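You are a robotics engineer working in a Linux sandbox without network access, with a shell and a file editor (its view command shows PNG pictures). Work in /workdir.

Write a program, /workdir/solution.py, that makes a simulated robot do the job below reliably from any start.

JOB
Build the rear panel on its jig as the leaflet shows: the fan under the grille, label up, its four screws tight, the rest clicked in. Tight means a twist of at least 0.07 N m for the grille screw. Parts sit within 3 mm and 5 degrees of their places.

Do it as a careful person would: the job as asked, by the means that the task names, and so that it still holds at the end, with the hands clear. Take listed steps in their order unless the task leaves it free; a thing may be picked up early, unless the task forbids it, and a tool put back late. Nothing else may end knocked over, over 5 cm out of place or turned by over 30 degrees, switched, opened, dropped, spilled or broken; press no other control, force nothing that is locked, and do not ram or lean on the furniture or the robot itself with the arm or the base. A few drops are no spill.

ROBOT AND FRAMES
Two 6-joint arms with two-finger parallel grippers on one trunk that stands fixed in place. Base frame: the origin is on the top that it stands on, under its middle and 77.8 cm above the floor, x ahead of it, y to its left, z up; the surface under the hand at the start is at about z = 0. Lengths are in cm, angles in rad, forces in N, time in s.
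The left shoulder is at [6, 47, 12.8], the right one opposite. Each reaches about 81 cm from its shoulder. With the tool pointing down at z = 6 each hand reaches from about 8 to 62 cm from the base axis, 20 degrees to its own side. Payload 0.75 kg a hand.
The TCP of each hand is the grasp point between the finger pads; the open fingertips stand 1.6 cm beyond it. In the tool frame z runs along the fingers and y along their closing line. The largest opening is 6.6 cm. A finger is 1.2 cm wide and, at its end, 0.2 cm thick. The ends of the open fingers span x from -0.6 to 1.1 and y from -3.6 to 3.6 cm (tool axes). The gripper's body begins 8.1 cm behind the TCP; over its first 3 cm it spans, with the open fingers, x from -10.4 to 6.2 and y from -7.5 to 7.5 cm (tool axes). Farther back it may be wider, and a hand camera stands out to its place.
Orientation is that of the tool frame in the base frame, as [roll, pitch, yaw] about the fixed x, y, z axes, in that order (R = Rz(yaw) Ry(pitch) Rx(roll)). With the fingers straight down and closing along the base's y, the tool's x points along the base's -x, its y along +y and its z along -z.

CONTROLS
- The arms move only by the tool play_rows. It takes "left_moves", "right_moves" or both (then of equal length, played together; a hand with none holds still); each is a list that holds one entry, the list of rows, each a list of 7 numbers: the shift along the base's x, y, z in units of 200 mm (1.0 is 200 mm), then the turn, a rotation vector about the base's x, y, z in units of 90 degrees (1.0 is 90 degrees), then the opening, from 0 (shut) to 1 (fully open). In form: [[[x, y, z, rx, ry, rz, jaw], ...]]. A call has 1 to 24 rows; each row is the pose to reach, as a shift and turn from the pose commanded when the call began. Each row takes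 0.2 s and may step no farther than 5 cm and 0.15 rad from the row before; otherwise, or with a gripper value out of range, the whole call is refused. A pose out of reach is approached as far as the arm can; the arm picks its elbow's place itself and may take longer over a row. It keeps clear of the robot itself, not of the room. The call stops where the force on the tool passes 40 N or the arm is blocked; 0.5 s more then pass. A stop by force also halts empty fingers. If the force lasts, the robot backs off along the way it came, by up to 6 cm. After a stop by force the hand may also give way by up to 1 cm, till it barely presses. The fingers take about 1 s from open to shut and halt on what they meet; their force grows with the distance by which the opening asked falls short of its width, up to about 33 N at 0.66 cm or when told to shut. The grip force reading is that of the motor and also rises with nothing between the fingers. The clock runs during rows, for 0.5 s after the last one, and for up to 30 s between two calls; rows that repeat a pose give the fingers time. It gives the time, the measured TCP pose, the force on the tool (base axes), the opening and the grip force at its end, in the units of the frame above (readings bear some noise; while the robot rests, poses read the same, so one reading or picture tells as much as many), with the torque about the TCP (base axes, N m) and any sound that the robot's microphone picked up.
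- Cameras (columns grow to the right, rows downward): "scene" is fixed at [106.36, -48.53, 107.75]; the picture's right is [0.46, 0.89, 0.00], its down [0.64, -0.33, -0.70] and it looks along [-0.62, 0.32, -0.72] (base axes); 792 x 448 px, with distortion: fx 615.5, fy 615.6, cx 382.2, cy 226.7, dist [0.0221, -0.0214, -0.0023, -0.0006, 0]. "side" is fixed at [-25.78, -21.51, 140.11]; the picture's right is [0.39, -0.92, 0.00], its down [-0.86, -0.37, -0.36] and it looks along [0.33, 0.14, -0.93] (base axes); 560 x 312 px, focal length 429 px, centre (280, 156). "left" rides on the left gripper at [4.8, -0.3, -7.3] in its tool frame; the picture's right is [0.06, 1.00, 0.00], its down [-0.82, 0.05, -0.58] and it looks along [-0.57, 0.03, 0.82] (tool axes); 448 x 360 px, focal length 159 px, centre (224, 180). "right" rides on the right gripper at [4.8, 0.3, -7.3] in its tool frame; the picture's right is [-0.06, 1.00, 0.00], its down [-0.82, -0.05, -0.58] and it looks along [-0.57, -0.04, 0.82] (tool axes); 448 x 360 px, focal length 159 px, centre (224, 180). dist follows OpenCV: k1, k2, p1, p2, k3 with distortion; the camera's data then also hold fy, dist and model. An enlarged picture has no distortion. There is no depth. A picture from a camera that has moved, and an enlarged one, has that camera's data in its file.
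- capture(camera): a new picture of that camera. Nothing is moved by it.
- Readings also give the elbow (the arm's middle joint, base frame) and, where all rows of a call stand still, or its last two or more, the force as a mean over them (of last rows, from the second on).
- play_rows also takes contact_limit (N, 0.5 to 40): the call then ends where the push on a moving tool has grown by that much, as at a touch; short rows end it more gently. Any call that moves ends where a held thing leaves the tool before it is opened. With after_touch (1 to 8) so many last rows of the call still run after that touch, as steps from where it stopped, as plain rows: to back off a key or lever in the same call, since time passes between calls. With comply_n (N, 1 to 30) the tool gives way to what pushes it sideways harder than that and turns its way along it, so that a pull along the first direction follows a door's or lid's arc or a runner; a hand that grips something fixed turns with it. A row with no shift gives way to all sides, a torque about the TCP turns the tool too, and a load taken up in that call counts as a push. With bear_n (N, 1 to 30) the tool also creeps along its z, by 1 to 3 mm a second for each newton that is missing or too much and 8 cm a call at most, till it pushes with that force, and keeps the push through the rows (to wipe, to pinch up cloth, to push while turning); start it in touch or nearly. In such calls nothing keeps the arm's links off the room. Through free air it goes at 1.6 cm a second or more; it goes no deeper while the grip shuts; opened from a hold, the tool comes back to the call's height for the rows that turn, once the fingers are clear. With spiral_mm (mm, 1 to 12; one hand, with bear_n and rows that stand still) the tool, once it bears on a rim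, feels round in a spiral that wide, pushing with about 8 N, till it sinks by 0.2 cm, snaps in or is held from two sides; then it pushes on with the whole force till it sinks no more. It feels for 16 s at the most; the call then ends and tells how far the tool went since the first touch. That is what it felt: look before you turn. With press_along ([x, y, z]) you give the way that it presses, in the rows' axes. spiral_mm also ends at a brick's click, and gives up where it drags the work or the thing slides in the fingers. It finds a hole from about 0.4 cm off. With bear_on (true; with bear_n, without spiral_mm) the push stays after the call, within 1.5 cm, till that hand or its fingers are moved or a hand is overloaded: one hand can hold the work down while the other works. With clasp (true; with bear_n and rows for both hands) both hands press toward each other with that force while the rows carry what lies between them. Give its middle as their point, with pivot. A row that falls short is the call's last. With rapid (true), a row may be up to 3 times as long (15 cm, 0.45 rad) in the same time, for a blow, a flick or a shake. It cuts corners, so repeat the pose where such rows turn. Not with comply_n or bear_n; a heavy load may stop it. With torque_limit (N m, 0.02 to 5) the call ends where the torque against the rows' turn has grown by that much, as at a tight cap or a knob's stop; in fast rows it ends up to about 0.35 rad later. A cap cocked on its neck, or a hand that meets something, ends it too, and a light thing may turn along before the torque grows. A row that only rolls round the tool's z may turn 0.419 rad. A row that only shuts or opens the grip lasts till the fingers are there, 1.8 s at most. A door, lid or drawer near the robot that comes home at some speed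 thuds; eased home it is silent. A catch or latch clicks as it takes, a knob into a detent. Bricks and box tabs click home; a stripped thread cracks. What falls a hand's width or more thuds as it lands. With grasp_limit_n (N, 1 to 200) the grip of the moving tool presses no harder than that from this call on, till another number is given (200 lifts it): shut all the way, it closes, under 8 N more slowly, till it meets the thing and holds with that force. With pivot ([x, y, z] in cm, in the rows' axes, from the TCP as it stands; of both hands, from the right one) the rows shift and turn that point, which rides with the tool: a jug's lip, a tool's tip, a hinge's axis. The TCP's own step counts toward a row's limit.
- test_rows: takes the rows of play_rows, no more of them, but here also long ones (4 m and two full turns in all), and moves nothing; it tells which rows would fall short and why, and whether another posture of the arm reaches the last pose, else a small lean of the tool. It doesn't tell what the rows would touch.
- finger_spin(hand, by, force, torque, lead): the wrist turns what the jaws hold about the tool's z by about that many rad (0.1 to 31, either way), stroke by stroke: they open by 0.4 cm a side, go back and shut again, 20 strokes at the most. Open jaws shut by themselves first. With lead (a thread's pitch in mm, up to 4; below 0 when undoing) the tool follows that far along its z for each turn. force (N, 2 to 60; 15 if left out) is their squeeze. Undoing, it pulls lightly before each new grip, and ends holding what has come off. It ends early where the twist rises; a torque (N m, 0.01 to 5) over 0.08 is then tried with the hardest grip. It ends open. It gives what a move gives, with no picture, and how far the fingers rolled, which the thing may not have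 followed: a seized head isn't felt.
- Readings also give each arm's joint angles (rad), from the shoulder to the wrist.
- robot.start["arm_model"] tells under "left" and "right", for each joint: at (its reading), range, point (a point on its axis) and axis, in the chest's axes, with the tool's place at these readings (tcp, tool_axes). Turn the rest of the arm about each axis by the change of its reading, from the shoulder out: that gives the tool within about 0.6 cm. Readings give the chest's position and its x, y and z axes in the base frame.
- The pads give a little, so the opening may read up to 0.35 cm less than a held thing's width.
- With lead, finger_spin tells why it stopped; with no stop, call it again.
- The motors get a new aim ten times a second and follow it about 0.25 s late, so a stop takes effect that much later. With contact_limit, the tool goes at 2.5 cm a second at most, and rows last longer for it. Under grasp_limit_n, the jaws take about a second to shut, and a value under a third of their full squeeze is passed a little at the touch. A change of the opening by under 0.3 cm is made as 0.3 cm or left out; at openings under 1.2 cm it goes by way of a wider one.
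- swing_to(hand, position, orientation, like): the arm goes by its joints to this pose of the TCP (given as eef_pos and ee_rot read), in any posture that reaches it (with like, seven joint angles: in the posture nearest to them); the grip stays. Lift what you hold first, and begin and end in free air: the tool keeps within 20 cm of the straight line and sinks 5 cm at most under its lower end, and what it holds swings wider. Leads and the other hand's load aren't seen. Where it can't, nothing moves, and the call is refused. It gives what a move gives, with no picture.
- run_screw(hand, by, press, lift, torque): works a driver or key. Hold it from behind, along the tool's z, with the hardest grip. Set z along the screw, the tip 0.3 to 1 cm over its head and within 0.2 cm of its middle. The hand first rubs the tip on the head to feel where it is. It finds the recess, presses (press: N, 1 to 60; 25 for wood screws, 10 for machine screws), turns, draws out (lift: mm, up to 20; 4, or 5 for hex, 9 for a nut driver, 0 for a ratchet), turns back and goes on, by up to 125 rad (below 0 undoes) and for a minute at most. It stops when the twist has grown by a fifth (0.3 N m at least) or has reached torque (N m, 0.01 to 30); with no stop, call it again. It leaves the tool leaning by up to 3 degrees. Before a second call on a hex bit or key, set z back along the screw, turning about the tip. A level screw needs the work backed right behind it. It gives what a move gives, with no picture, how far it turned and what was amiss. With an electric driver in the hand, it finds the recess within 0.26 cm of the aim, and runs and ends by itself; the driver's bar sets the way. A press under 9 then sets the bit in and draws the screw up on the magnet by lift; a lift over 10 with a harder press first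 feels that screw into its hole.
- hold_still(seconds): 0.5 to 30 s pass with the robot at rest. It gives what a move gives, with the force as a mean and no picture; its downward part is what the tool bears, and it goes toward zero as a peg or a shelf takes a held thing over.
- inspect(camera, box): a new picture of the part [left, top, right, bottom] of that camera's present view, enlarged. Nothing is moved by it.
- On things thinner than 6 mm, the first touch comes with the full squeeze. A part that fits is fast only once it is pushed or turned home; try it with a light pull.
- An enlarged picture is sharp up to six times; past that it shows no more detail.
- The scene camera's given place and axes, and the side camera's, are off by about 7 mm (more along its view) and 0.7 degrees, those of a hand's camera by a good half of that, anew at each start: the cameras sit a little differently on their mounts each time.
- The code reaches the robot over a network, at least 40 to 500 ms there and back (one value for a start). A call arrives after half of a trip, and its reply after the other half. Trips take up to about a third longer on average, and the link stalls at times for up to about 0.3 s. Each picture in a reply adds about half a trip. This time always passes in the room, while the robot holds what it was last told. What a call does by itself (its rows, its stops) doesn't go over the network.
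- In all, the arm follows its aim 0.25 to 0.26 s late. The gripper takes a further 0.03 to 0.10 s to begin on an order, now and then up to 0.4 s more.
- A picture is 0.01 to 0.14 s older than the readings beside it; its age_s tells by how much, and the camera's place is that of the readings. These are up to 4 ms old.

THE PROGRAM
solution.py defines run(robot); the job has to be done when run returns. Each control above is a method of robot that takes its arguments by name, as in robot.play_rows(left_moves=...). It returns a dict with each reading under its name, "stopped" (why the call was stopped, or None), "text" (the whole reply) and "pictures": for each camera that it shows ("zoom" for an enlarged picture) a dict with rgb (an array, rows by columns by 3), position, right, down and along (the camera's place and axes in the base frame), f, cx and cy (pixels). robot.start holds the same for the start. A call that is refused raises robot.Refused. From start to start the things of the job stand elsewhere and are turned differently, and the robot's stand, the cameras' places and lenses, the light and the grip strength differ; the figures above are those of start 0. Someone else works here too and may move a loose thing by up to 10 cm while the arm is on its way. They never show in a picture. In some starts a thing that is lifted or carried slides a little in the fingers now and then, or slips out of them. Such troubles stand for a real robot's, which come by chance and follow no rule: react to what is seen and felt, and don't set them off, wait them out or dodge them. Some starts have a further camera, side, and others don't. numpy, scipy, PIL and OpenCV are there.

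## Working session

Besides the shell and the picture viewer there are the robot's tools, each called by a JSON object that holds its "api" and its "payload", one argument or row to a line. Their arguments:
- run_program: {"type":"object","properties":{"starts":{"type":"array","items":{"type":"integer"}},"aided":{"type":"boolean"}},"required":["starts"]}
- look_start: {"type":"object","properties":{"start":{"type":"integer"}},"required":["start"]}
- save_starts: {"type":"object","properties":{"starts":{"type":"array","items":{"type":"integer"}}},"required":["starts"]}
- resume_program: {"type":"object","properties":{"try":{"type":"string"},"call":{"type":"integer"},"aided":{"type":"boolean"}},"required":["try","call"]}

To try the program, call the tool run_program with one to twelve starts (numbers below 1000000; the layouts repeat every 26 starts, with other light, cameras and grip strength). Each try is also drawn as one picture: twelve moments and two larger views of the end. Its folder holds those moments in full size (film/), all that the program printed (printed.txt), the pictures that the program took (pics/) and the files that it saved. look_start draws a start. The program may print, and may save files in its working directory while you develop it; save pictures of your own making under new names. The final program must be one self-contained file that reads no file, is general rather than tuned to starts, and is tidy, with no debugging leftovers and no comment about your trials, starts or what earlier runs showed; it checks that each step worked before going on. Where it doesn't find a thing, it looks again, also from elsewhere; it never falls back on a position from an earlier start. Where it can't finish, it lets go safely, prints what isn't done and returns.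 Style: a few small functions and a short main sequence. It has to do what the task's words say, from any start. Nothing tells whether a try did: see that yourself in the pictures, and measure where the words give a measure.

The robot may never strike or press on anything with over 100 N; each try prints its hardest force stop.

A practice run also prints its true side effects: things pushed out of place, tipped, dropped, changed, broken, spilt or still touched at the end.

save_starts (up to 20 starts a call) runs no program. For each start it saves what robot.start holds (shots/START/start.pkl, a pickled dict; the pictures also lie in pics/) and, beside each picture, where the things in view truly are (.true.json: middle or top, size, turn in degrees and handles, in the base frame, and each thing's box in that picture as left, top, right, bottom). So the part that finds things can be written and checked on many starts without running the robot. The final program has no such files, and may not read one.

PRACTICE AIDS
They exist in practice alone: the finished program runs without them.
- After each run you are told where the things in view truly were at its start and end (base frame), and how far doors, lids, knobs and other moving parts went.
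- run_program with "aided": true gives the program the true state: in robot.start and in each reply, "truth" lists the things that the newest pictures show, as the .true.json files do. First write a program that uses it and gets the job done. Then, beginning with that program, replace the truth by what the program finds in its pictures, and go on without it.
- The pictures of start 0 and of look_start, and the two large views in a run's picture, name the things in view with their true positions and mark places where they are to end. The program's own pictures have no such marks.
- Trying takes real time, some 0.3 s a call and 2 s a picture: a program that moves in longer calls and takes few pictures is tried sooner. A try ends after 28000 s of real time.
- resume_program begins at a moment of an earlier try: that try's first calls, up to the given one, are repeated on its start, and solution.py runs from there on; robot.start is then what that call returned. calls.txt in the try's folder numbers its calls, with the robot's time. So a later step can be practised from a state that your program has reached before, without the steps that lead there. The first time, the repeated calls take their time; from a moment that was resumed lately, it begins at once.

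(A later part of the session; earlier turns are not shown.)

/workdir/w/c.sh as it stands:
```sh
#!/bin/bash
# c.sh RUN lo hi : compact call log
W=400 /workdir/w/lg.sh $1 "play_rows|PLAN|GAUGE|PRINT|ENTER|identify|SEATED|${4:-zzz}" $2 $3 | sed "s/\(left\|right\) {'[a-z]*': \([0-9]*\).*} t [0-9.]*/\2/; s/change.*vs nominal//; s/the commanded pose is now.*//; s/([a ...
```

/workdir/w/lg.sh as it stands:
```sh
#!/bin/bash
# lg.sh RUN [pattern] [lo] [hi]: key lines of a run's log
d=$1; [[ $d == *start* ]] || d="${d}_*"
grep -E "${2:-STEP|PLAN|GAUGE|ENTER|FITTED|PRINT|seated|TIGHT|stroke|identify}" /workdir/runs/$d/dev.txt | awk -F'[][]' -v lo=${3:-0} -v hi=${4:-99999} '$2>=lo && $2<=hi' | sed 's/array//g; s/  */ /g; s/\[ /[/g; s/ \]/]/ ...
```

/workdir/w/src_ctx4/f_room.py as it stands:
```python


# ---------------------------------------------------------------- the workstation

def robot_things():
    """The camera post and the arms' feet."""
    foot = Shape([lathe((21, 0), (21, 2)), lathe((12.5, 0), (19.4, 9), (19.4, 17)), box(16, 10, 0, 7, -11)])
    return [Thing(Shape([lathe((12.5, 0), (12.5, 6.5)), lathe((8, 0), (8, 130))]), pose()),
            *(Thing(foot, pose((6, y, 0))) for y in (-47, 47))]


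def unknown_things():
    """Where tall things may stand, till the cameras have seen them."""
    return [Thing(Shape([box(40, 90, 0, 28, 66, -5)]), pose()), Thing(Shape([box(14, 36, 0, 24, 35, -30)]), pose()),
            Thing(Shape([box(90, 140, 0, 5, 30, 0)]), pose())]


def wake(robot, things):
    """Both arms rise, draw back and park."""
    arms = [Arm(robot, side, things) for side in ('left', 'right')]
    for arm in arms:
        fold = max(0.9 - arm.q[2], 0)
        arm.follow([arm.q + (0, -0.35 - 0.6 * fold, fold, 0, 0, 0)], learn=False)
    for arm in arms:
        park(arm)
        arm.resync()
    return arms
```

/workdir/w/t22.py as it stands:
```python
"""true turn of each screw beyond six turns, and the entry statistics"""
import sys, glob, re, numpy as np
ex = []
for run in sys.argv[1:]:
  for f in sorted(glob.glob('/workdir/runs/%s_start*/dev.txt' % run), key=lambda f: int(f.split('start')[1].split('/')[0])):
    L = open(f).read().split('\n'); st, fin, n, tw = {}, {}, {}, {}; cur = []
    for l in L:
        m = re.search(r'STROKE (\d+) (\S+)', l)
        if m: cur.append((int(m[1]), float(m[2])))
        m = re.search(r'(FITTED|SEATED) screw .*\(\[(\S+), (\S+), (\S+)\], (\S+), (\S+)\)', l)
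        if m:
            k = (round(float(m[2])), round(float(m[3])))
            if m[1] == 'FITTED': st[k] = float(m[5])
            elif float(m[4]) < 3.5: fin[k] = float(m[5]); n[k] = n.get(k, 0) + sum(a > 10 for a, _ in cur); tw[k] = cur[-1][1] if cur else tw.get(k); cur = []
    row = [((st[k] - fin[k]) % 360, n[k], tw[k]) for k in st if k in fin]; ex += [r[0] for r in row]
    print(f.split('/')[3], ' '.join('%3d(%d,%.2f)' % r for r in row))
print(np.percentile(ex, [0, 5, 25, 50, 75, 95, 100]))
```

{"api": "run_program", "payload": {
  "starts": [39,40,41,42,43,44,45,46,47,48,49,50],
  "aided": true
}}

```text
start 39: the program ran to its end; ended at 2622 s after 1342 calls; force stops 1, the hardest at 40 N; side effects: none; picture: runs/077_start39/film.png
truly, at the start (base frame, cm): exhaust fan middle [17.9, 14.6, 1.3], turned 96.0 degrees; rear panel middle [36.7, -8.7, 0.8], turned -90.0 degrees; grille screw middle [22.8, -34.0, 0.4], turned -61.0 degrees; grille screw middle [24.4, -21.7, 1.4], turned 9.0 degrees; grille screw middle [11.9, -14.9, 0.4], turned 10.0 degrees; grille screw middle [10.6, -21.1, 0.4], turned 86.0 degrees; power inlet middle [16.0, 32.7, 1.3], turned -161.0 degrees; snap-in rocker middle [35.0, 21.8, 0.8], turned 63.0 degrees; port blank middle [49.4, 26.2, 0.9], turned 103.0 degrees; grommet middle [5.2, -10.3, 0.7], turned 31.0 degrees; grommet middle [21.1, -27.8, 0.7], turned 143.0 degrees; slot blank middle [8.8, -1.3, 0.9], turned -13.0 degrees; slot blank middle [27.7, 19.6, 0.9], turned -33.0 degrees; slot blank middle [5.7, 18.0, 0.9], turned -78.0 degrees; slot blank middle [37.6, 14.8, 0.9], turned 77.0 degrees; exhaust fan rotor middle [17.9, 14.6, 1.2], turned to 1.7 degrees (shut 0.0, open 360.0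)
truly, at the end (base frame, cm): exhaust fan middle [20.8, 1.0, 2.3], turned -90.0 degrees; rear panel middle [20.8, -7.0, 4.3], turned -90.0 degrees; grille screw middle [18.3, -1.5, 3.4], turned -97.0 degrees; grille screw middle [18.3, 3.5, 3.4], turned -130.0 degrees; grille screw middle [23.3, -1.5, 3.4], turned 117.0 degrees; power inlet middle [18.8, 7.0, 3.1], turned -90.0 degrees; snap-in rocker middle [22.9, 7.0, 3.4], turned -90.0 degrees; port blank middle [18.7, -9.2, 4.0], turned 90.0 degrees; grommet middle [23.2, -7.0, 3.7], turned -112.0 degrees; grommet middle [23.2, -11.4, 3.7], turned -63.0 degrees; slot blank middle [20.8, -15.9, 4.0], turned -90.0 degrees; slot blank middle [20.8, -19.9, 4.0], turned 90.0 degrees; slot blank middle [20.8, -22.0, 4.0], turned 90.0 degrees; slot blank middle [20.8, -17.9, 4.0], turned 90.0 degrees; electric cross screwdriver middle [29.4, -42.3, 15.9], turned -90.0 degrees; way bar (green end pushed in: it drives in; red: o middle [28.9, -42.3, 10.8], slid to 0.5 (shut -0.5, open 0.5)
truly, parts that move: exhaust fan rotor turns from 0 (shut) to 360 (open) degrees: 1.7 at the start, 1.5 to 2.8 on the way, 2.7 at the end; way bar (green end pushed in: it drives in; red: o slides from -5 (shut) to 5 (open) mm: 5 at the start, 5 to 5 on the way, 5 at the end; electric cross screwdriver shaft turns from 0 (shut) to 360 (open) degrees: 0 at the start, 0 to 0 on the way, 0 at the end
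[1062] fit grommet 2: the grommet is not where it was
[1342] The rear panel is built.
[1342] real 1492 s, 1342 calls

start 40: the program ran to its end; ended at 2642 s after 1258 calls; force stops 0; side effects: none; picture: runs/077_start40/film.png
truly, at the start (base frame, cm): exhaust fan middle [33.5, 34.3, 1.3], turned -77.0 degrees; rear panel middle [42.0, 8.3, 0.8], turned -87.0 degrees; grille screw middle [10.1, 6.6, 0.4], turned -175.0 degrees; grille screw middle [22.6, 9.7, 1.4], turned 38.0 degrees; grille screw middle [41.3, -11.8, 0.4], turned -118.0 degrees; grille screw middle [27.4, -19.7, 0.4], turned 126.0 degrees; power inlet middle [11.5, 24.3, 1.3], turned 49.0 degrees; snap-in rocker middle [47.4, 35.4, 0.8], turned -162.0 degrees; port blank middle [41.1, 33.1, 0.9], turned -89.0 degrees; grommet middle [25.4, -13.0, 0.7], turned 103.0 degrees; grommet middle [15.5, -6.0, 0.7], turned 144.0 degrees; slot blank middle [43.0, 50.1, 0.9], turned -35.0 degrees; slot blank middle [20.5, 42.5, 0.9], turned 112.0 degrees; slot blank middle [16.1, 31.4, 0.9], turned -43.0 degrees; slot blank middle [17.7, 55.5, 0.9], turned 168.0 degrees; electric cross screwdriver middle [34.4, -27.3, 15.9], turned -90.0 degrees
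truly, at the end (base frame, cm): exhaust fan middle [25.8, 16.0, 2.3], turned -90.0 degrees; rear panel middle [25.8, 8.0, 4.3], turned -90.0 degrees; power inlet middle [23.8, 22.0, 3.1], turned -90.0 degrees; snap-in rocker middle [27.9, 22.0, 3.4], turned -90.0 degrees; port blank middle [23.7, 5.8, 4.0], turned -90.0 degrees; grommet middle [28.2, 3.6, 3.7], turned 132.0 degrees; grommet middle [28.2, 8.0, 3.7], turned -87.0 degrees; slot blank middle [25.8, -5.0, 4.0], turned -90.0 degrees; slot blank middle [25.8, -3.0, 4.0], turned -90.0 degrees; slot blank middle [25.8, -0.9, 4.0], turned 90.0 degrees; slot blank middle [25.8, -7.0, 4.0], turned -90.0 degrees; electric cross screwdriver middle [34.4, -27.3, 15.9], turned -90.0 degrees; way bar (green end pushed in: it drives in; red: o middle [33.9, -27.3, 10.8], slid to 0.5 (shut -0.5, open 0.5); electric cross screwdriver shaft middle [34.5, -27.3, 5.5], turned to 0.0 degrees (shut 0.0, open 360.0); cross screwdriver middle [34.5, -18.6, 10.1], turned -90.0 degrees; divider middle [24.0, -76.5, 4.4], turned -90.0 degrees
truly, parts that move: exhaust fan rotor turns from 0 (shut) to 360 (open) degrees: 0 at the start, -0.5 to 0.5 on the way, -0.5 at the end; way bar (green end pushed in: it drives in; red: o slides from -5 (shut) to 5 (open) mm: 5 at the start, 5 to 5 on the way, 5 at the end; electric cross screwdriver shaft turns from 0 (shut) to 360 (open) degrees: 0 at the start, 0 to 0 on the way, 0 at the end
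[191] fit panel 1: the panel is not where it was
[1258] The rear panel is built.
[1258] real 1519 s, 1258 calls

start 41: the program ran to its end; ended at 2027 s after 1246 calls; force stops 0; side effects: none; picture: runs/077_start41/film.png
truly, at the start (base frame, cm): exhaust fan middle [19.0, 58.2, 1.3], turned 8.0 degrees; rear panel middle [40.6, 6.8, 0.8], turned -91.0 degrees; grille screw middle [15.3, 8.8, 0.4], turned 157.0 degrees; grille screw middle [23.2, 2.4, 1.4], turned -63.0 degrees; power inlet middle [41.3, 48.0, 1.3], turned 0.0 degrees; snap-in rocker middle [11.4, 24.7, 0.8], turned -101.0 degrees; port blank middle [41.2, 35.0, 0.9], turned -90.0 degrees; grommet middle [7.4, -22.6, 0.7], turned 145.0 degrees; grommet middle [11.9, -1.3, 0.7], turned -176.0 degrees; slot blank middle [30.2, 31.9, 0.9], turned -101.0 degrees; slot blank middle [13.6, 32.4, 0.9], turned -155.0 degrees; slot blank middle [32.4, 44.7, 0.9], turned 14.0 degrees; slot blank middle [49.6, 43.7, 0.9], turned 106.0 degrees; electric cross screwdriver middle [34.4, -27.3, 15.9], turned -90.0 degrees; way bar (green end pushed in: it drives in; red: o middle [33.9, -27.3, 10.8], slid to 0.5 (shut -0.5, open 0.5); electric cross screwdriver shaft middle [34.5, -27.3, 5.5], turned to 0.0 degrees (shut 0.0, open 360.0)
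truly, at the end (base frame, cm): exhaust fan middle [25.8, 16.0, 2.3], turned -90.0 degrees; rear panel middle [25.8, 8.0, 4.3], turned -90.0 degrees; power inlet middle [23.8, 22.0, 3.1], turned -90.0 degrees; snap-in rocker middle [27.9, 22.0, 3.4], turned -90.0 degrees; port blank middle [23.7, 5.8, 4.0], turned -90.0 degrees; grommet middle [28.2, 3.6, 3.7], turned -122.0 degrees; grommet middle [28.2, 8.0, 3.7], turned -144.0 degrees; slot blank middle [25.8, -0.9, 4.0], turned -90.0 degrees; slot blank middle [25.8, -3.0, 4.0], turned -90.0 degrees; slot blank middle [25.8, -5.0, 4.0], turned 90.0 degrees; slot blank middle [25.8, -7.0, 4.0], turned 90.0 degrees; electric cross screwdriver middle [34.4, -27.3, 15.9], turned -90.0 degrees; way bar (green end pushed in: it drives in; red: o middle [33.9, -27.3, 10.8], slid to 0.5 (shut -0.5, open 0.5); cross screwdriver middle [34.5, -18.6, 10.1], turned -90.0 degrees; divider middle [24.0, -76.5, 4.4], turned -90.0 degrees; divider middle [24.0, -80.1, 4.4], turned -90.0 degrees
truly, parts that move: way bar (green end pushed in: it drives in; red: o slides from -5 (shut) to 5 (open) mm: 5 at the start, 5 to 5 on the way, 5 at the end; electric cross screwdriver shaft turns from 0 (shut) to 360 (open) degrees: 0 at the start, 0 to 0 on the way, 0 at the end; exhaust fan rotor turns from 0 (shut) to 360 (open) degrees: 0 at the start, -1.2 to 0.1 on the way, -0.5 at the end
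[1246] The rear panel is built.
[1246] real 1309 s, 1246 calls

start 42: the program ran to its end; ended at 2743 s after 1393 calls; force stops 0; side effects: none; picture: runs/077_start42/film.png
truly, at the start (base frame, cm): exhaust fan middle [14.1, 16.7, 1.3], turned -35.0 degrees; rear panel middle [35.3, -2.8, 0.8], turned -93.0 degrees; grille screw middle [2.5, -11.5, 0.4], turned -94.0 degrees; grille screw middle [22.8, -12.9, 1.4], turned 170.0 degrees; grille screw middle [10.8, -24.1, 0.4], turned -145.0 degrees; grille screw middle [10.0, -28.1, 0.4], turned -34.0 degrees; power inlet middle [18.8, 34.6, 1.3], turned -101.0 degrees; snap-in rocker middle [-2.5, 17.2, 0.8], turned 28.0 degrees; port blank middle [40.1, 29.1, 0.9], turned -168.0 degrees; grommet middle [2.1, -21.9, 0.7], turned -58.0 degrees; grommet middle [0.5, -15.1, 0.7], turned -107.0 degrees; slot blank middle [26.9, 27.0, 0.9], turned 147.0 degrees; slot blank middle [27.6, 19.2, 0.9], turned -83.0 degrees; slot blank middle [2.5, 26.4, 0.9], turned -146.0 degrees; slot blank middle [31.6, 41.8, 0.9], turned -41.0 degrees; rear panel leaflet middle [55.2, -12.2, 13.3], turned -82.0 degrees
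truly, at the end (base frame, cm): exhaust fan middle [20.8, 1.0, 2.3], turned -90.0 degrees; rear panel middle [20.8, -7.0, 4.3], turned -90.0 degrees; power inlet middle [18.8, 7.0, 3.1], turned -90.0 degrees; snap-in rocker middle [22.9, 7.0, 3.4], turned -89.0 degrees; port blank middle [18.7, -9.2, 4.0], turned 90.0 degrees; grommet middle [23.2, -11.4, 3.7], turned -124.0 degrees; grommet middle [23.2, -7.0, 3.7], turned 161.0 degrees; slot blank middle [20.8, -18.0, 4.0], turned -90.0 degrees; slot blank middle [20.8, -15.9, 4.0], turned -90.0 degrees; slot blank middle [20.8, -20.0, 4.0], turned -90.0 degrees; slot blank middle [20.8, -22.0, 4.0], turned -90.0 degrees; electric cross screwdriver middle [29.4, -42.3, 15.9], turned -90.0 degrees; way bar (green end pushed in: it drives in; red: o middle [28.9, -42.3, 10.8], slid to 0.5 (shut -0.5, open 0.5); cross screwdriver middle [29.5, -33.6, 10.1], turned -90.0 degrees; electric cross screwdriver shaft middle [29.5, -42.3, 5.5], turned to 0.0 degrees (shut 0.0, open 360.0)
truly, parts that move: exhaust fan rotor turns from 0 (shut) to 360 (open) degrees: 0 at the start, -4 to 0.1 on the way, -3.9 at the end; way bar (green end pushed in: it drives in; red: o slides from -5 (shut) to 5 (open) mm: 5 at the start, 5 to 5 on the way, 5 at the end; electric cross screwdriver shaft turns from 0 (shut) to 360 (open) degrees: 0 at the start, 0 to 0 on the way, 0 at the end
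[929] fit rocker 1: the rocker is not where it was
[1393] The rear panel is built.
[1393] real 1641 s, 1393 calls

start 43: the program ran to its end; ended at 2985 s after 1785 calls; force stops 4, the hardest at 73 N; side effects: none; picture: runs/077_start43/film.png
truly, at the start (base frame, cm): exhaust fan middle [18.1, 26.3, 1.3], turned -118.0 degrees; rear panel middle [34.9, -10.2, 0.8], turned -95.0 degrees; grille screw middle [9.2, -10.6, 0.4], turned 171.0 degrees; grille screw middle [19.4, -17.6, 1.4], turned -39.0 degrees; grille screw middle [3.6, -15.3, 0.4], turned 42.0 degrees; grille screw middle [4.8, -6.8, 0.4], turned 157.0 degrees; power inlet middle [8.8, 16.5, 1.3], turned 178.0 degrees; snap-in rocker middle [1.6, 35.0, 0.8], turned -118.0 degrees; port blank middle [38.9, 14.8, 0.9], turned -102.0 degrees; grommet middle [9.6, -4.2, 0.7], turned 40.0 degrees; grommet middle [8.7, -21.9, 0.7], turned 132.0 degrees; slot blank middle [21.1, 41.4, 0.9], turned -136.0 degrees; slot blank middle [55.1, 19.8, 0.9], turned -129.0 degrees; slot blank middle [23.0, 17.7, 0.9], turned 122.0 degrees; slot blank middle [29.4, 27.9, 0.9], turned 167.0 degrees; rear panel leaflet middle [53.6, -8.5, 13.3], turned -89.0 degrees
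truly, at the end (base frame, cm): exhaust fan middle [20.8, 1.0, 2.3], turned -90.0 degrees; rear panel middle [20.8, -7.0, 4.3], turned -90.0 degrees; grille screw middle [23.3, -1.5, 3.4], turned 157.0 degrees; grille screw middle [18.3, 3.5, 3.4], turned 116.0 degrees; grille screw middle [18.3, -1.5, 3.4], turned -75.0 degrees; grille screw middle [23.3, 3.5, 3.4], turned 59.0 degrees; power inlet middle [18.8, 7.0, 3.1], turned -90.0 degrees; snap-in rocker middle [22.9, 7.0, 3.4], turned -90.0 degrees; port blank middle [18.7, -9.2, 4.0], turned 90.0 degrees; grommet middle [23.2, -7.0, 3.7], turned 44.0 degrees; grommet middle [23.2, -11.4, 3.7], turned 83.0 degrees; slot blank middle [20.8, -22.0, 4.0], turned -90.0 degrees; slot blank middle [20.8, -19.9, 4.0], turned 90.0 degrees; slot blank middle [20.8, -15.9, 4.0], turned -90.0 degrees; slot blank middle [20.8, -17.9, 4.0], turned -90.0 degrees; electric cross screwdriver middle [29.4, -42.3, 15.9], turned -90.0 degrees
truly, parts that move: exhaust fan rotor turns from 0 (shut) to 360 (open) degrees: 0 at the start, -0.1 to 0.3 on the way, -0 at the end
[433] fit screw 4: the screw is not where it was
[633] fit screw 4: the screw does not go in
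[1785] The rear panel is built.
[1785] real 1851 s, 1785 calls

start 44: the program ran to its end; ended at 2750 s after 1312 calls; force stops 0; side effects: none; picture: runs/077_start44/film.png
truly, at the start (base frame, cm): exhaust fan middle [32.3, 30.6, 1.3], turned -44.0 degrees; rear panel middle [42.1, 2.2, 0.8], turned -88.0 degrees; grille screw middle [18.2, -12.8, 0.4], turned -109.0 degrees; grille screw middle [14.6, -9.4, 0.4], turned -12.0 degrees; grille screw middle [5.8, -13.9, 0.4], turned -40.0 degrees; power inlet middle [13.8, 0.5, 1.3], turned 115.0 degrees; snap-in rocker middle [15.2, 22.8, 0.8], turned -31.0 degrees; port blank middle [33.7, 41.3, 0.9], turned -147.0 degrees; grommet middle [26.4, -34.2, 0.7], turned 27.0 degrees; grommet middle [12.7, -31.1, 0.7], turned 142.0 degrees; slot blank middle [29.7, 23.4, 0.9], turned 91.0 degrees; slot blank middle [55.4, 27.5, 0.9], turned -116.0 degrees; slot blank middle [9.1, 10.1, 0.9], turned 131.0 degrees; slot blank middle [45.1, 33.3, 0.9], turned -133.0 degrees; cross screwdriver middle [34.5, -28.6, 10.1], turned -90.0 degrees; exhaust fan rotor middle [32.3, 30.6, 1.2], turned to 0.0 degrees (shut 0.0, open 360.0)
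truly, at the end (base frame, cm): exhaust fan middle [25.8, 6.0, 2.3], turned -90.0 degrees; rear panel middle [25.8, -2.0, 4.3], turned -90.0 degrees; power inlet middle [23.8, 12.0, 3.1], turned -90.0 degrees; snap-in rocker middle [27.9, 12.0, 3.4], turned -89.0 degrees; port blank middle [23.7, -4.2, 4.0], turned -90.0 degrees; grommet middle [28.2, -2.0, 3.7], turned -101.0 degrees; grommet middle [28.2, -6.4, 3.7], turned 103.0 degrees; slot blank middle [25.8, -12.9, 4.0], turned -90.0 degrees; slot blank middle [25.8, -14.9, 4.0], turned 90.0 degrees; slot blank middle [25.8, -10.9, 4.0], turned 90.0 degrees; slot blank middle [25.8, -17.0, 4.0], turned 90.0 degrees; electric cross screwdriver middle [34.6, -37.4, 15.9], turned -77.0 degrees; way bar (green end pushed in: it drives in; red: o middle [34.1, -37.4, 10.9], slid to 0.5 (shut -0.5, open 0.5); cross screwdriver middle [34.5, -28.6, 10.1], turned -90.0 degrees
truly, parts that move: exhaust fan rotor turns from 0 (shut) to 360 (open) degrees: 0 at the start, -1.6 to 0 on the way, -1.5 at the end; way bar (green end pushed in: it drives in; red: o slides from -5 (shut) to 5 (open) mm: 5 at the start, 5 to 5 on the way, 5 at the end
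[1312] The rear panel is built.
[1312] real 1629 s, 1312 calls

start 45: the program ran to its end; ended at 2140 s after 1279 calls; force stops 0; side effects: none; picture: runs/077_start45/film.png
truly, at the start (base frame, cm): exhaust fan middle [56.2, 26.4, 1.3], turned -104.0 degrees; rear panel middle [40.2, 5.0, 0.8], turned -94.0 degrees; grille screw middle [18.3, 11.1, 0.4], turned -114.0 degrees; grille screw middle [28.5, 1.0, 1.4], turned -117.0 degrees; grille screw middle [31.8, -9.1, 1.4], turned 141.0 degrees; grille screw middle [23.5, -3.2, 1.4], turned -37.0 degrees; power inlet middle [20.9, 33.3, 1.3], turned -33.0 degrees; snap-in rocker middle [13.9, 30.6, 0.8], turned 54.0 degrees; port blank middle [21.6, 43.4, 0.9], turned 91.0 degrees; grommet middle [14.9, -6.9, 0.7], turned 106.0 degrees; grommet middle [26.0, -18.5, 0.7], turned 84.0 degrees; slot blank middle [48.1, 33.3, 0.9], turned -79.0 degrees; slot blank middle [5.5, 12.4, 0.9], turned -6.0 degrees; slot blank middle [3.7, 31.8, 0.9], turned 29.0 degrees; slot blank middle [35.6, 43.6, 0.9], turned 146.0 degrees; electric cross screwdriver middle [34.4, -32.3, 15.9], turned -90.0 degrees
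truly, at the end (base frame, cm): exhaust fan middle [25.8, 11.0, 2.3], turned -90.0 degrees; rear panel middle [25.8, 3.0, 4.3], turned -90.0 degrees; grille screw middle [23.3, 8.5, 3.4], turned -106.0 degrees; power inlet middle [23.8, 17.0, 3.1], turned -90.0 degrees; snap-in rocker middle [27.9, 17.0, 3.4], turned -90.0 degrees; port blank middle [23.7, 0.8, 4.0], turned 90.0 degrees; grommet middle [28.2, 3.0, 3.7], turned 164.0 degrees; grommet middle [28.2, -1.4, 3.7], turned -33.0 degrees; slot blank middle [25.8, -9.9, 4.0], turned 90.0 degrees; slot blank middle [25.8, -5.9, 4.0], turned 90.0 degrees; slot blank middle [25.8, -7.9, 4.0], turned -90.0 degrees; slot blank middle [25.8, -12.0, 4.0], turned -90.0 degrees; electric cross screwdriver middle [34.4, -32.3, 15.9], turned -90.0 degrees; way bar (green end pushed in: it drives in; red: o middle [33.9, -32.3, 10.8], slid to 0.5 (shut -0.5, open 0.5); cross screwdriver middle [34.5, -23.6, 10.1], turned -90.0 degrees; divider middle [24.0, -81.5, 4.4], turned -90.0 degrees
truly, parts that move: exhaust fan rotor turns from 0 (shut) to 360 (open) degrees: 0 at the start, -0.9 to 0.3 on the way, 0.1 at the end; way bar (green end pushed in: it drives in; red: o slides from -5 (shut) to 5 (open) mm: 5 at the start, 5 to 5 on the way, 5 at the end
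[199] clear the jig: the screw is not where it was
[1279] The rear panel is built.
[1279] real 1333 s, 1279 calls

start 46: the program ran to its end; ended at 2873 s after 1333 calls; force stops 0; side effects: none; picture: runs/077_start46/film.png
truly, at the start (base frame, cm): exhaust fan middle [6.6, 13.7, 1.3], turned 81.0 degrees; rear panel middle [40.9, -3.4, 0.8], turned 95.0 degrees; grille screw middle [25.1, -26.5, 0.4], turned -130.0 degrees; power inlet middle [48.2, 31.5, 1.3], turned -106.0 degrees; snap-in rocker middle [23.7, 32.7, 0.8], turned -87.0 degrees; port blank middle [41.7, 25.1, 0.9], turned -78.0 degrees; grommet middle [5.0, -24.6, 0.7], turned -65.0 degrees; grommet middle [13.9, -3.9, 0.7], turned 107.0 degrees; slot blank middle [31.2, 24.7, 0.9], turned 97.0 degrees; slot blank middle [22.9, 23.6, 0.9], turned 20.0 degrees; slot blank middle [30.9, 33.6, 0.9], turned -15.0 degrees; slot blank middle [37.9, 44.7, 0.9], turned -133.0 degrees; cross screwdriver middle [34.5, -28.6, 10.1], turned -90.0 degrees; electric cross screwdriver middle [34.4, -37.3, 15.9], turned -90.0 degrees; way bar (green end pushed in: it drives in; red: o middle [33.9, -37.3, 10.8], slid to 0.5 (shut -0.5, open 0.5); rear panel leaflet middle [60.9, 6.6, 13.3], turned -93.0 degrees
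truly, at the end (base frame, cm): exhaust fan middle [25.8, 6.0, 2.3], turned -90.0 degrees; rear panel middle [25.8, -2.0, 4.3], turned -90.0 degrees; power inlet middle [23.8, 12.0, 3.1], turned -90.0 degrees; snap-in rocker middle [27.9, 12.0, 3.4], turned -90.0 degrees; port blank middle [23.7, -4.2, 4.0], turned -90.0 degrees; grommet middle [28.2, -6.4, 3.7], turned -129.0 degrees; grommet middle [28.2, -2.0, 3.7], turned 38.0 degrees; slot blank middle [25.8, -12.9, 4.0], turned -90.0 degrees; slot blank middle [25.8, -10.9, 4.0], turned -90.0 degrees; slot blank middle [25.8, -15.0, 4.0], turned -90.0 degrees; slot blank middle [25.8, -17.0, 4.0], turned 90.0 degrees; electric cross screwdriver middle [34.4, -37.3, 15.9], turned -90.0 degrees; way bar (green end pushed in: it drives in; red: o middle [33.9, -37.3, 10.8], slid to 0.5 (shut -0.5, open 0.5); cross screwdriver middle [34.5, -28.6, 10.1], turned -90.0 degrees
truly, parts that move: way bar (green end pushed in: it drives in; red: o slides from -5 (shut) to 5 (open) mm: 5 at the start, 5 to 5 on the way, 5 at the end; electric cross screwdriver shaft turns from 0 (shut) to 360 (open) degrees: 0 at the start, 0 to 0 on the way, 0 at the end; exhaust fan rotor turns from 0 (shut) to 360 (open) degrees: 0 at the start, -1.5 to 0.2 on the way, -1.5 at the end
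[1333] The rear panel is built.
[1333] real 1624 s, 1333 calls

start 47: the program ran to its end; ended at 2477 s after 1367 calls; force stops 0; side effects: none; picture: runs/077_start47/film.png
truly, at the start (base frame, cm): exhaust fan middle [5.0, 20.2, 1.3], turned 155.0 degrees; rear panel middle [39.0, -4.6, 0.8], turned -90.0 degrees; grille screw middle [24.8, -41.9, 0.4], turned -67.0 degrees; grille screw middle [27.1, 6.4, 1.4], turned -65.0 degrees; grille screw middle [26.4, -38.8, 0.4], turned -129.0 degrees; power inlet middle [14.2, 15.7, 1.3], turned 157.0 degrees; snap-in rocker middle [37.4, 20.3, 0.8], turned 156.0 degrees; port blank middle [34.5, 40.2, 0.9], turned 164.0 degrees; grommet middle [6.1, -25.0, 0.7], turned 126.0 degrees; grommet middle [15.3, -14.6, 0.7], turned -28.0 degrees; slot blank middle [13.1, 5.0, 0.9], turned -51.0 degrees; slot blank middle [59.6, 26.3, 0.9], turned -99.0 degrees; slot blank middle [22.4, 27.2, 0.9], turned -97.0 degrees; slot blank middle [49.2, 21.0, 0.9], turned 92.0 degrees; cross screwdriver middle [34.5, -28.6, 10.1], turned -90.0 degrees; electric cross screwdriver middle [34.4, -37.3, 15.9], turned -90.0 degrees
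truly, at the end (base frame, cm): exhaust fan middle [25.8, 6.0, 2.3], turned -90.0 degrees; rear panel middle [25.8, -2.0, 4.3], turned -90.0 degrees; grille screw middle [28.3, 3.5, 3.4], turned 55.0 degrees; grille screw middle [23.3, 3.5, 3.4], turned 86.0 degrees; grille screw middle [23.3, 8.5, 3.4], turned 120.0 degrees; grille screw middle [28.3, 8.5, 3.4], turned 119.0 degrees; power inlet middle [23.8, 12.0, 3.1], turned -89.0 degrees; snap-in rocker middle [27.9, 12.0, 3.4], turned -90.0 degrees; port blank middle [23.7, -4.2, 4.0], turned 90.0 degrees; grommet middle [28.2, -6.4, 3.7], turned 44.0 degrees; grommet middle [28.2, -2.0, 3.7], turned -105.0 degrees; slot blank middle [25.8, -10.9, 4.0], turned -90.0 degrees; slot blank middle [25.8, -17.0, 4.0], turned 90.0 degrees; slot blank middle [25.8, -12.9, 4.0], turned 90.0 degrees; slot blank middle [25.8, -15.0, 4.0], turned -90.0 degrees; electric cross screwdriver middle [34.4, -37.3, 15.9], turned -90.0 degrees
truly, parts that move: way bar (green end pushed in: it drives in; red: o slides from -5 (shut) to 5 (open) mm: 5 at the start, 5 to 5 on the way, 5 at the end; exhaust fan rotor turns from 0 (shut) to 360 (open) degrees: 0 at the start, -0.5 to 0.7 on the way, 0.3 at the end; electric cross screwdriver shaft turns from 0 (shut) to 360 (open) degrees: 0 at the start, 0 to 0 on the way, 0 at the end
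[374] fit screw 4: the screw is not where it was
[1032] fit inlet 1: the inlet is not where it was
[1367] The rear panel is built.
[1367] real 1491 s, 1367 calls

start 48: the program ran to its end; ended at 2844 s after 1412 calls; force stops 0; side effects: none; picture: runs/077_start48/film.png
truly, at the start (base frame, cm): exhaust fan middle [1.8, 13.5, 1.3], turned -61.0 degrees; rear panel middle [42.3, 0.4, 0.8], turned -91.0 degrees; grille screw middle [17.9, -29.4, 0.4], turned -78.0 degrees; grille screw middle [27.7, -14.0, 1.4], turned -113.0 degrees; grille screw middle [-1.2, -13.3, 0.4], turned -143.0 degrees; power inlet middle [32.0, 25.0, 1.3], turned 46.0 degrees; snap-in rocker middle [12.1, 2.2, 0.8], turned -33.0 degrees; port blank middle [15.8, 21.9, 0.9], turned -112.0 degrees; grommet middle [44.6, -20.3, 0.7], turned -84.0 degrees; grommet middle [22.0, -40.5, 0.7], turned 10.0 degrees; slot blank middle [36.9, 25.8, 0.9], turned -178.0 degrees; slot blank middle [49.0, 23.2, 0.9], turned 71.0 degrees; slot blank middle [38.7, 33.0, 0.9], turned -81.0 degrees; slot blank middle [18.4, 37.3, 0.9], turned -85.0 degrees; cross screwdriver middle [34.5, -28.6, 10.1], turned -90.0 degrees; electric cross screwdriver middle [34.4, -37.3, 15.9], turned -90.0 degrees
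truly, at the end (base frame, cm): exhaust fan middle [25.8, 6.0, 2.3], turned -90.0 degrees; rear panel middle [25.8, -2.0, 4.3], turned -90.0 degrees; power inlet middle [23.8, 12.0, 3.1], turned -90.0 degrees; snap-in rocker middle [27.9, 12.0, 3.4], turned -90.0 degrees; port blank middle [23.7, -4.2, 4.0], turned -90.0 degrees; grommet middle [28.2, -2.1, 3.7], turned -63.0 degrees; grommet middle [28.2, -6.4, 3.7], turned -8.0 degrees; slot blank middle [25.8, -10.9, 4.0], turned 90.0 degrees; slot blank middle [25.8, -13.0, 4.0], turned 90.0 degrees; slot blank middle [25.8, -15.0, 4.0], turned 90.0 degrees; slot blank middle [25.8, -17.0, 4.0], turned 90.0 degrees; electric cross screwdriver middle [34.4, -37.3, 15.9], turned -90.0 degrees; way bar (green end pushed in: it drives in; red: o middle [33.9, -37.3, 10.8], slid to 0.5 (shut -0.5, open 0.5); cross screwdriver middle [34.5, -28.6, 10.1], turned -90.0 degrees
truly, parts that move: way bar (green end pushed in: it drives in; red: o slides from -5 (shut) to 5 (open) mm: 5 at the start, 5 to 5 on the way, 5 at the end; exhaust fan rotor turns from 0 (shut) to 360 (open) degrees: 0 at the start, -0.1 to 0.7 on the way, 0.6 at the end
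[1010] fit rocker 1: the rocker is not where it was
[1036] fit rocker 1: the rocker is not where it was
[1412] The rear panel is built.
[1412] real 1571 s, 1412 calls

start 49: the program ran to its end; ended at 2457 s after 1363 calls; force stops 1, the hardest at 40 N; side effects: none; picture: runs/077_start49/film.png
truly, at the start (base frame, cm): exhaust fan middle [37.7, 26.1, 1.3], turned -156.0 degrees; rear panel middle [41.6, -0.2, 0.8], turned -95.0 degrees; grille screw middle [40.5, -21.6, 0.4], turned -56.0 degrees; grille screw middle [6.1, -11.3, 0.4], turned 6.0 degrees; grille screw middle [22.5, -5.7, 1.4], turned 24.0 degrees; power inlet middle [7.2, 10.2, 1.3], turned -160.0 degrees; snap-in rocker middle [1.5, 35.5, 0.8], turned 5.0 degrees; port blank middle [49.8, 31.8, 0.9], turned 161.0 degrees; grommet middle [6.3, -4.3, 0.7], turned 175.0 degrees; grommet middle [9.6, -25.1, 0.7], turned 179.0 degrees; slot blank middle [40.7, 42.6, 0.9], turned -85.0 degrees; slot blank middle [22.7, 45.4, 0.9], turned -76.0 degrees; slot blank middle [2.2, 25.2, 0.9], turned -66.0 degrees; slot blank middle [15.4, 24.6, 0.9], turned 47.0 degrees; electric cross screwdriver middle [34.4, -37.3, 15.9], turned -90.0 degrees; way bar (green end pushed in: it drives in; red: o middle [33.9, -37.3, 10.8], slid to 0.5 (shut -0.5, open 0.5)
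truly, at the end (base frame, cm): exhaust fan middle [25.8, 6.0, 2.3], turned -90.0 degrees; rear panel middle [25.8, -2.0, 4.3], turned -90.0 degrees; grille screw middle [28.3, 8.5, 3.4], turned 126.0 degrees; power inlet middle [23.8, 12.0, 3.1], turned -90.0 degrees; snap-in rocker middle [27.9, 12.0, 3.4], turned -90.0 degrees; port blank middle [23.7, -4.2, 4.0], turned 90.0 degrees; grommet middle [28.2, -2.0, 3.7], turned -75.0 degrees; grommet middle [28.2, -6.4, 3.7], turned 139.0 degrees; slot blank middle [25.8, -15.0, 4.0], turned 90.0 degrees; slot blank middle [25.8, -17.0, 4.0], turned 90.0 degrees; slot blank middle [25.8, -12.9, 4.0], turned -90.0 degrees; slot blank middle [25.8, -10.9, 4.0], turned -90.0 degrees; electric cross screwdriver middle [34.4, -37.3, 15.9], turned -90.0 degrees; way bar (green end pushed in: it drives in; red: o middle [33.9, -37.3, 10.8], slid to 0.5 (shut -0.5, open 0.5); cross screwdriver middle [34.5, -28.6, 10.1], turned -90.0 degrees
truly, parts that move: way bar (green end pushed in: it drives in; red: o slides from -5 (shut) to 5 (open) mm: 5 at the start, 5 to 5 on the way, 5 at the end; exhaust fan rotor turns from 0 (shut) to 360 (open) degrees: 0 at the start, -0.8 to 0.1 on the way, -0.4 at the end
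[1060] fit grommet 1: the grommet does not click
[1363] The rear panel is built.
[1363] real 1480 s, 1363 calls

start 50: the program ran to its end; ended at 2952 s after 1541 calls; force stops 0; side effects: none; picture: runs/077_start50/film.png
truly, at the start (base frame, cm): exhaust fan middle [7.6, -16.0, 1.3], turned -73.0 degrees; rear panel middle [35.9, -5.0, 0.8], turned -85.0 degrees; grille screw middle [18.6, -8.5, 1.4], turned -87.0 degrees; grille screw middle [20.0, -2.9, 1.4], turned -177.0 degrees; grille screw middle [18.9, -12.6, 1.4], turned 16.0 degrees; power inlet middle [14.5, 16.6, 1.3], turned -177.0 degrees; snap-in rocker middle [1.9, 31.7, 0.8], turned -62.0 degrees; port blank middle [45.2, 20.6, 0.9], turned 124.0 degrees; grommet middle [21.5, -39.7, 0.7], turned -54.0 degrees; grommet middle [-2.0, -26.9, 0.7], turned -57.0 degrees; slot blank middle [35.4, 42.7, 0.9], turned -77.0 degrees; slot blank middle [19.1, 25.4, 0.9], turned -155.0 degrees; slot blank middle [17.9, 39.5, 0.9], turned 165.0 degrees; slot blank middle [35.2, 28.0, 0.9], turned 83.0 degrees; cross screwdriver middle [29.5, -33.6, 10.1], turned -90.0 degrees; electric cross screwdriver middle [29.4, -42.3, 15.9], turned -90.0 degrees
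truly, at the end (base frame, cm): exhaust fan middle [20.8, 1.0, 2.3], turned -90.0 degrees; rear panel middle [20.8, -7.0, 4.3], turned -90.0 degrees; power inlet middle [18.8, 7.0, 3.1], turned -90.0 degrees; snap-in rocker middle [22.9, 7.0, 3.4], turned -90.0 degrees; port blank middle [18.7, -9.2, 4.0], turned -90.0 degrees; grommet middle [23.2, -11.4, 3.7], turned 156.0 degrees; grommet middle [23.2, -7.0, 3.7], turned 91.0 degrees; slot blank middle [20.8, -22.0, 4.0], turned -90.0 degrees; slot blank middle [20.8, -15.9, 4.0], turned -90.0 degrees; slot blank middle [20.8, -20.0, 4.0], turned -90.0 degrees; slot blank middle [20.8, -18.0, 4.0], turned 90.0 degrees; electric cross screwdriver middle [29.4, -42.3, 15.9], turned -90.0 degrees; way bar (green end pushed in: it drives in; red: o middle [28.9, -42.3, 10.8], slid to 0.5 (shut -0.5, open 0.5); cross screwdriver middle [29.5, -33.6, 10.1], turned -90.0 degrees
truly, parts that move: way bar (green end pushed in: it drives in; red: o slides from -5 (shut) to 5 (open) mm: 5 at the start, 5 to 5 on the way, 5 at the end; exhaust fan rotor turns from 0 (shut) to 360 (open) degrees: 0 at the start, -1.6 to 0.2 on the way, -1.4 at the end; electric cross screwdriver shaft turns from 0 (shut) to 360 (open) degrees: 0 at the start, 0 to 0 on the way, 0 at the end
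[1094] fit grommet 1: the grommet does not click
[1169] fit grommet 1: the grommet does not go in
[1541] The rear panel is built.
[1541] real 1864 s, 1541 calls
```

```bash
cd /workdir; cp -r src src_077; python w/t22.py 077; grep -n "force\|blocked" runs/077_start43/dev.txt | grep -v "^.*follow" | grep -i "stop" | cut -c1-260 | head; W=150 w/lg.sh 077_start43 "STEP|PLAN|ENTER|FITTED|PRINT" 380 800
```

```text
077_start39  76(4,0.22)  88(5,0.14)  51(4,0.11)  63(4,0.09)
077_start40  61(4,0.15)  51(4,0.22) 105(7,0.15)  70(4,0.10)
077_start41 101(6,0.20)  87(4,0.02) 102(4,0.10)  63(4,0.13)
077_start42 123(4,0.19)  85(4,0.24)  81(4,0.12)  78(4,0.15)
077_start43  81(4,0.10)  48(4,0.13)  86(4,0.10)  79(4,0.23)
077_start44  79(4,0.26)  70(4,0.18) 160(4,0.21) 103(4,0.16)
077_start45  81(4,0.10)  53(4,0.17)  85(4,0.22)  73(4,0.14)
077_start46  86(4,0.19)  93(4,0.15) 144(4,0.17)  88(4,0.15)
077_start47  69(4,0.14)  63(4,0.06)  76(4,0.15)  86(4,0.17)
077_start48  74(4,0.11)  55(4,0.15)  37(4,0.08)  36(4,0.16)
077_start49  72(4,0.14) 118(4,0.10)  82(5,0.12)  72(4,0.02)
077_start50  92(4,0.16)  87(4,0.15)  93(4,0.21)  98(4,0.17)
[ 36.    49.05  69.75  81.    89.   121.25 160.  ]
791:[481] play_rows left {'left_moves': 15} t 826.5 [62.31, 48.32, 17.63] F [-5.0, -1.0, -0.1] w 6.59 0.1 stopped in row 14 (left hand): the force on the tool passed its limit at 73 N (the readings are from after the stop); the commanded pose is now the measur
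794:[483] play_rows left {'left_moves': 5} t 828.3 [62.16, 48.29, 17.68] F [-19.8, -0.2, 0.2] w 6.59 0.1 stopped in row 2 (left hand): the force on the tool passed its limit at 61 N (the readings are from after the stop); the commanded pose is now the measured
797:[485] play_rows left {'left_moves': 5} t 830.3 [62.04, 48.23, 17.75] F [-9.0, -0.1, -2.2] w 6.59 0.1 stopped in row 2 (left hand): the force on the tool passed its limit at 59 N (the readings are from after the stop); the commanded pose is now the measured
800:[487] play_rows left {'left_moves': 10} t 833.2 [64.91, 47.16, 14.59] F [-8.6, -0.1, -2.9] w 6.59 0.0 stopped in row 8 (left hand): the force on the tool passed its limit at 48 N (the readings are from after the stop); the commanded pose is now the measure
[392] PLAN screw right from [33.8 -16.1 0.2] to [23.5 3.5 3.2] z 1.00 final True lean 45 30 w 0.85 1.7 s
[425] ENTER stand_in True [-0.09 0.02 -0.03 0.03 0.28 0.08] [-0.7, -3.9, 3.8] False
[428] FITTED screw [23.45 3.49 3.85] ([23.3, 3.5, 3.8], 144.0, 0)
[428] STEP fit screw 4
[428] PLAN none screw [-2.6 66.18 0.38]
[428] PLAN makeshift left w 1.0999999999999999 lean 33 room 0.27
[433] PRINT fit screw 4: the screw is not where it was
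[497] PLAN screw right from [3.8 -15.3 0.4] to [18.5 -1.5 3.2] z 1.00 final True lean 33 42 w 0.85 1.7 s
[578] ENTER stand_in False [0.13 -0.07 0.74 -2.48 -0.58 -0.12] [0.7, 1.7, -4.5] False
[632] ENTER stand_in False [0.17 -0.07 0.72 -0.03 0.83 -0.11] [0.2, -0.6, -4.9] False
[633] PRINT fit screw 4: the screw does not go in
[633] STEP clear the jig
[643] STEP fit screw 4
[643] PLAN screw left from [9.8 -10.2 0.3] to [39.7 25.4 0.2] z 0.26 final False lean 3 3 w 0.85 3.7 s
[676] PLAN screw left from [40.1 26. 0.4] to [18.5 -1.5 3.2] z 1.00 final True lean 39 36 w 0.85 1.7 s
[708] ENTER stand_in True [-0. 0.1 0. -0.18 0.19 0.29] [-2.4, 4.0, 3.5] False
[711] FITTED screw [18.47 -1.53 3.85] ([18.3, -1.5, 3.8], 4.0, 0)
[711] STEP tighten screw 1
```

```bash
cd /workdir && cat src/f_room.py; w/c.sh 077_start43 428 492 | cut -c1-110 | tail -42; grep identify runs/077_start43/dev.txt | cut -c1-120 | head -40
```

```text
# ---------------------------------------------------------------- the workstation

def robot_things():
    """The post between the arms, and their feet with the room that the robot keeps round them."""
    post = Shape([lathe((11, 0), (11, 6.5), (7, 8)), lathe((7, 0), (7, 11)), lathe((4.6, 0), (4.6, 130))])
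    foot = [lathe((22.8, 0), (22.8, 1.5)), lathe((13, 0), (13, 8)), lathe((9, 0), (9, 20)), box(16, 10, 0, 7, -11)]
    room = Shape([lathe((24, 0), (24, 7.6)), lathe((16, 0), (16, 20)), foot[3]])
    return [Thing(post, pose()), *(Thing(room, pose((6, y, 0)), foot) for y in (-47, 47))]


def unknown_things():
    """Where things may stand, till the cameras have seen them."""
    return [Thing(Shape([solid]), pose(), []) for solid in
            (box(40, 90, 0, 28, 66, -5), box(14, 36, 0, 24, 35, -30), box(90, 140, 0, 4, 30, 0))]


def wake(arms):
    """Both arms rise, draw back and park."""
    for arm, other in zip(arms, arms[::-1]):
        arm.other, fold = other, max(0.9 - arm.q[2], 0)
        arm.follow([arm.q + (0, -0.35 - 0.6 * fold, fold, 0, 0, 0)], learn=False)
    for arm in arms:
        park(arm)
[428] SEATED screw [-0.02 -0.03 -0.07 -0.52 -0.1 0.14] ([23.3,3.5,3.8],144.0,0)
[428] PLAN none screw [-2.6 66.18 0.38]
[428] PLAN makeshift left w 1.0999999999999999 lean 33 room 0.27
[429] 24 [26.88,-46.76,31.71] F [5.6,0.5,3.8] w 6.59 0.1 
[431] 24 [14.6,69.4,13.33] F [0.2,-0.3,3.9] w 2.24 0.0 
[432] 14 [-0.52,67.1,4.55] F [1.9,1.5,5.0] w 2.24 0.0 
[433] PRINT fit screw 4: the screw is not where it was
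[434] 7 [3.67,69.02,18.86] F [0.9,0.0,-5.7] w 2.24 0.0 
[435] 3 [3.65,69.06,18.86] F [1.6,5.9,2.6] w 6.59 0.0 
[437] 7 [2.71,65.54,15.35] F [0.5,7.5,2.5] w 6.59 0.1 
[439] 24 [3.86,62.98,17.7] F [-1.0,0.4,-6.2] w 6.59 0.2 
[440] 3 [3.98,62.74,17.96] F [-0.8,0.7,-6.3] w 6.59 0.1 
[442] 24 [5.64,65.49,20.15] F [-0.7,-5.9,-4.0] w 6.59 0.1 
[443] 2 [5.86,65.72,20.3] F [-2.8,-5.7,-5.0] w 6.59 0.1 
[445] 13 [20.07,54.4,21.69] F [5.1,5.4,3.5] w 6.59 0.1 
[447] 8 [38.66,54.39,21.7] F [-7.6,-3.1,-3.4] w 6.59 0.0 
[449] 7 [53.53,53.03,21.33] F [-11.3,-1.2,-3.7] w 6.59 0.1 
[451] 8 [54.41,34.23,21.39] F [-12.8,2.2,-5.6] w 6.59 0.1 
[453] 7 [40.13,34.76,21.36] F [10.0,-1.5,2.9] w 6.59 0.1 
[455] 7 [23.21,34.65,21.96] F [6.9,-2.6,3.3] w 6.59 0.1 
[457] 8 [6.52,33.43,22.0] F [2.9,-4.9,3.7] w 6.59 0.0 
[459] 8 [6.4,13.55,21.22] F [0.0,7.9,-3.3] w 6.59 0.1 
[461] 7 [23.18,14.27,21.56] F [-4.2,5.2,-3.3] w 6.59 0.1 
[463] 7 [39.6,14.74,21.26] F [-9.4,7.3,-5.4] w 6.59 0.2 
[465] 18 [27.86,46.99,31.12] F [7.6,-0.7,6.0] w 6.59 0.1 
[467] 24 [38.48,-9.31,22.97] F [-9.2,-12.8,-7.0] w 6.59 0.1 
[468] 2 [37.38,-7.22,21.97] F [-7.2,-13.8,-6.8] w 6.59 0.0 
[470] 7 [19.3,-7.31,22.21] F [2.0,12.1,4.1] w 6.59 0.0 
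[472] 22 [2.73,-11.13,22.39] F [-1.6,7.4,4.1] w 6.59 0.1 
[474] 8 [2.52,-30.98,22.05] F [-0.4,5.0,2.9] w 6.59 0.0 
[476] 17 [19.5,-26.99,21.66] F [-3.0,-5.9,-4.1] w 6.59 0.0 
[478] 24 [27.35,-43.27,30.55] F [1.2,1.0,-3.6] w 6.59 0.1 
[479] 5 [27.13,-46.61,31.5] F [0.3,1.0,-5.4] w 6.59 0.0 
[481] 15 [62.31,48.32,17.63] F [-5.0,-1.0,-0.1] w 6.59 0.1 stop 14 : the force on the tool passed its limit at
[483] 5 [62.16,48.29,17.68] F [-19.8,-0.2,0.2] w 6.59 0.1 stop 2 : the force on the tool passed its limit at 6
[485] 5 [62.04,48.23,17.75] F [-9.0,-0.1,-2.2] w 6.59 0.1 stop 2 : the force on the tool passed its limit at 5
[487] 10 [64.91,47.16,14.59] F [-8.6,-0.1,-2.9] w 6.59 0.0 stop 8 : the force on the tool passed its limit at 
[489] 5 [66.19,46.25,9.04] F [2.8,0.6,4.5] w 6.59 0.1 
[491] 15 [28.09,46.84,31.23] F [6.7,0.1,5.0] w 6.59 0.0 
[124] identify 0.68 ('screw', array([-2.6 , 66.18,  0.38]), array([0.06, 0.96, 0.26])) area 993
[128] identify 0.93 ('rocker', array([ 1.69, 34.94,  0.79]), array([-0.88,  0.46,  0.14])) area 11196
[130] identify 0.97 ('slot blank', array([21.16, 41.37,  0.79]), array([-0., -0.,  1.])) area 12471
[132] identify 0.98 ('inlet', array([ 8.92, 16.44,  1.27]), array([ 0., -0.,  1.])) area 17033
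[134] identify 0.95 ('fan', array([18.12, 26.29,  1.29]), array([ 0., -0.,  1.])) area 27478
[136] identify 0.98 ('slot blank', array([29.45, 27.92,  0.8 ]), array([0., 0., 1.])) area 13761
[138] identify 0.96 ('slot blank', array([23.06, 17.64,  0.82]), array([ 0., -0.,  1.])) area 13008
[140] identify 0.99 ('port blank', array([38.98, 14.87,  0.84]), array([0., 0., 1.])) area 22228
[143] identify 0.99 ('slot blank', array([55.22, 19.97,  0.77]), array([0., 0., 1.])) area 12772
[147] identify 0.95 ('grommet', array([ 9.79, -4.24,  0.77]), array([0., 0., 1.])) area 12385
[149] identify 0.82 ('screw', array([ 19.64, -17.62,   1.38]), array([-0.78,  0.57,  0.26])) area 1971
[151] identify 0.83 ('screw', array([  9.38, -10.68,   0.38]), array([ 0.96, -0.14,  0.26])) area 1923
[153] identify 0.80 ('screw', array([ 4.93, -6.86,  0.38]), array([0.88, 0.39, 0.26])) area 1922
[155] identify 0.91 ('grommet', array([  8.94, -21.99,   0.78]), array([-0.,  0.,  1.])) area 13886
[497] identify 0.84 ('screw', array([  3.78, -15.33,   0.38]), array([-0.76, -0.6 ,  0.26])) area 2054
```

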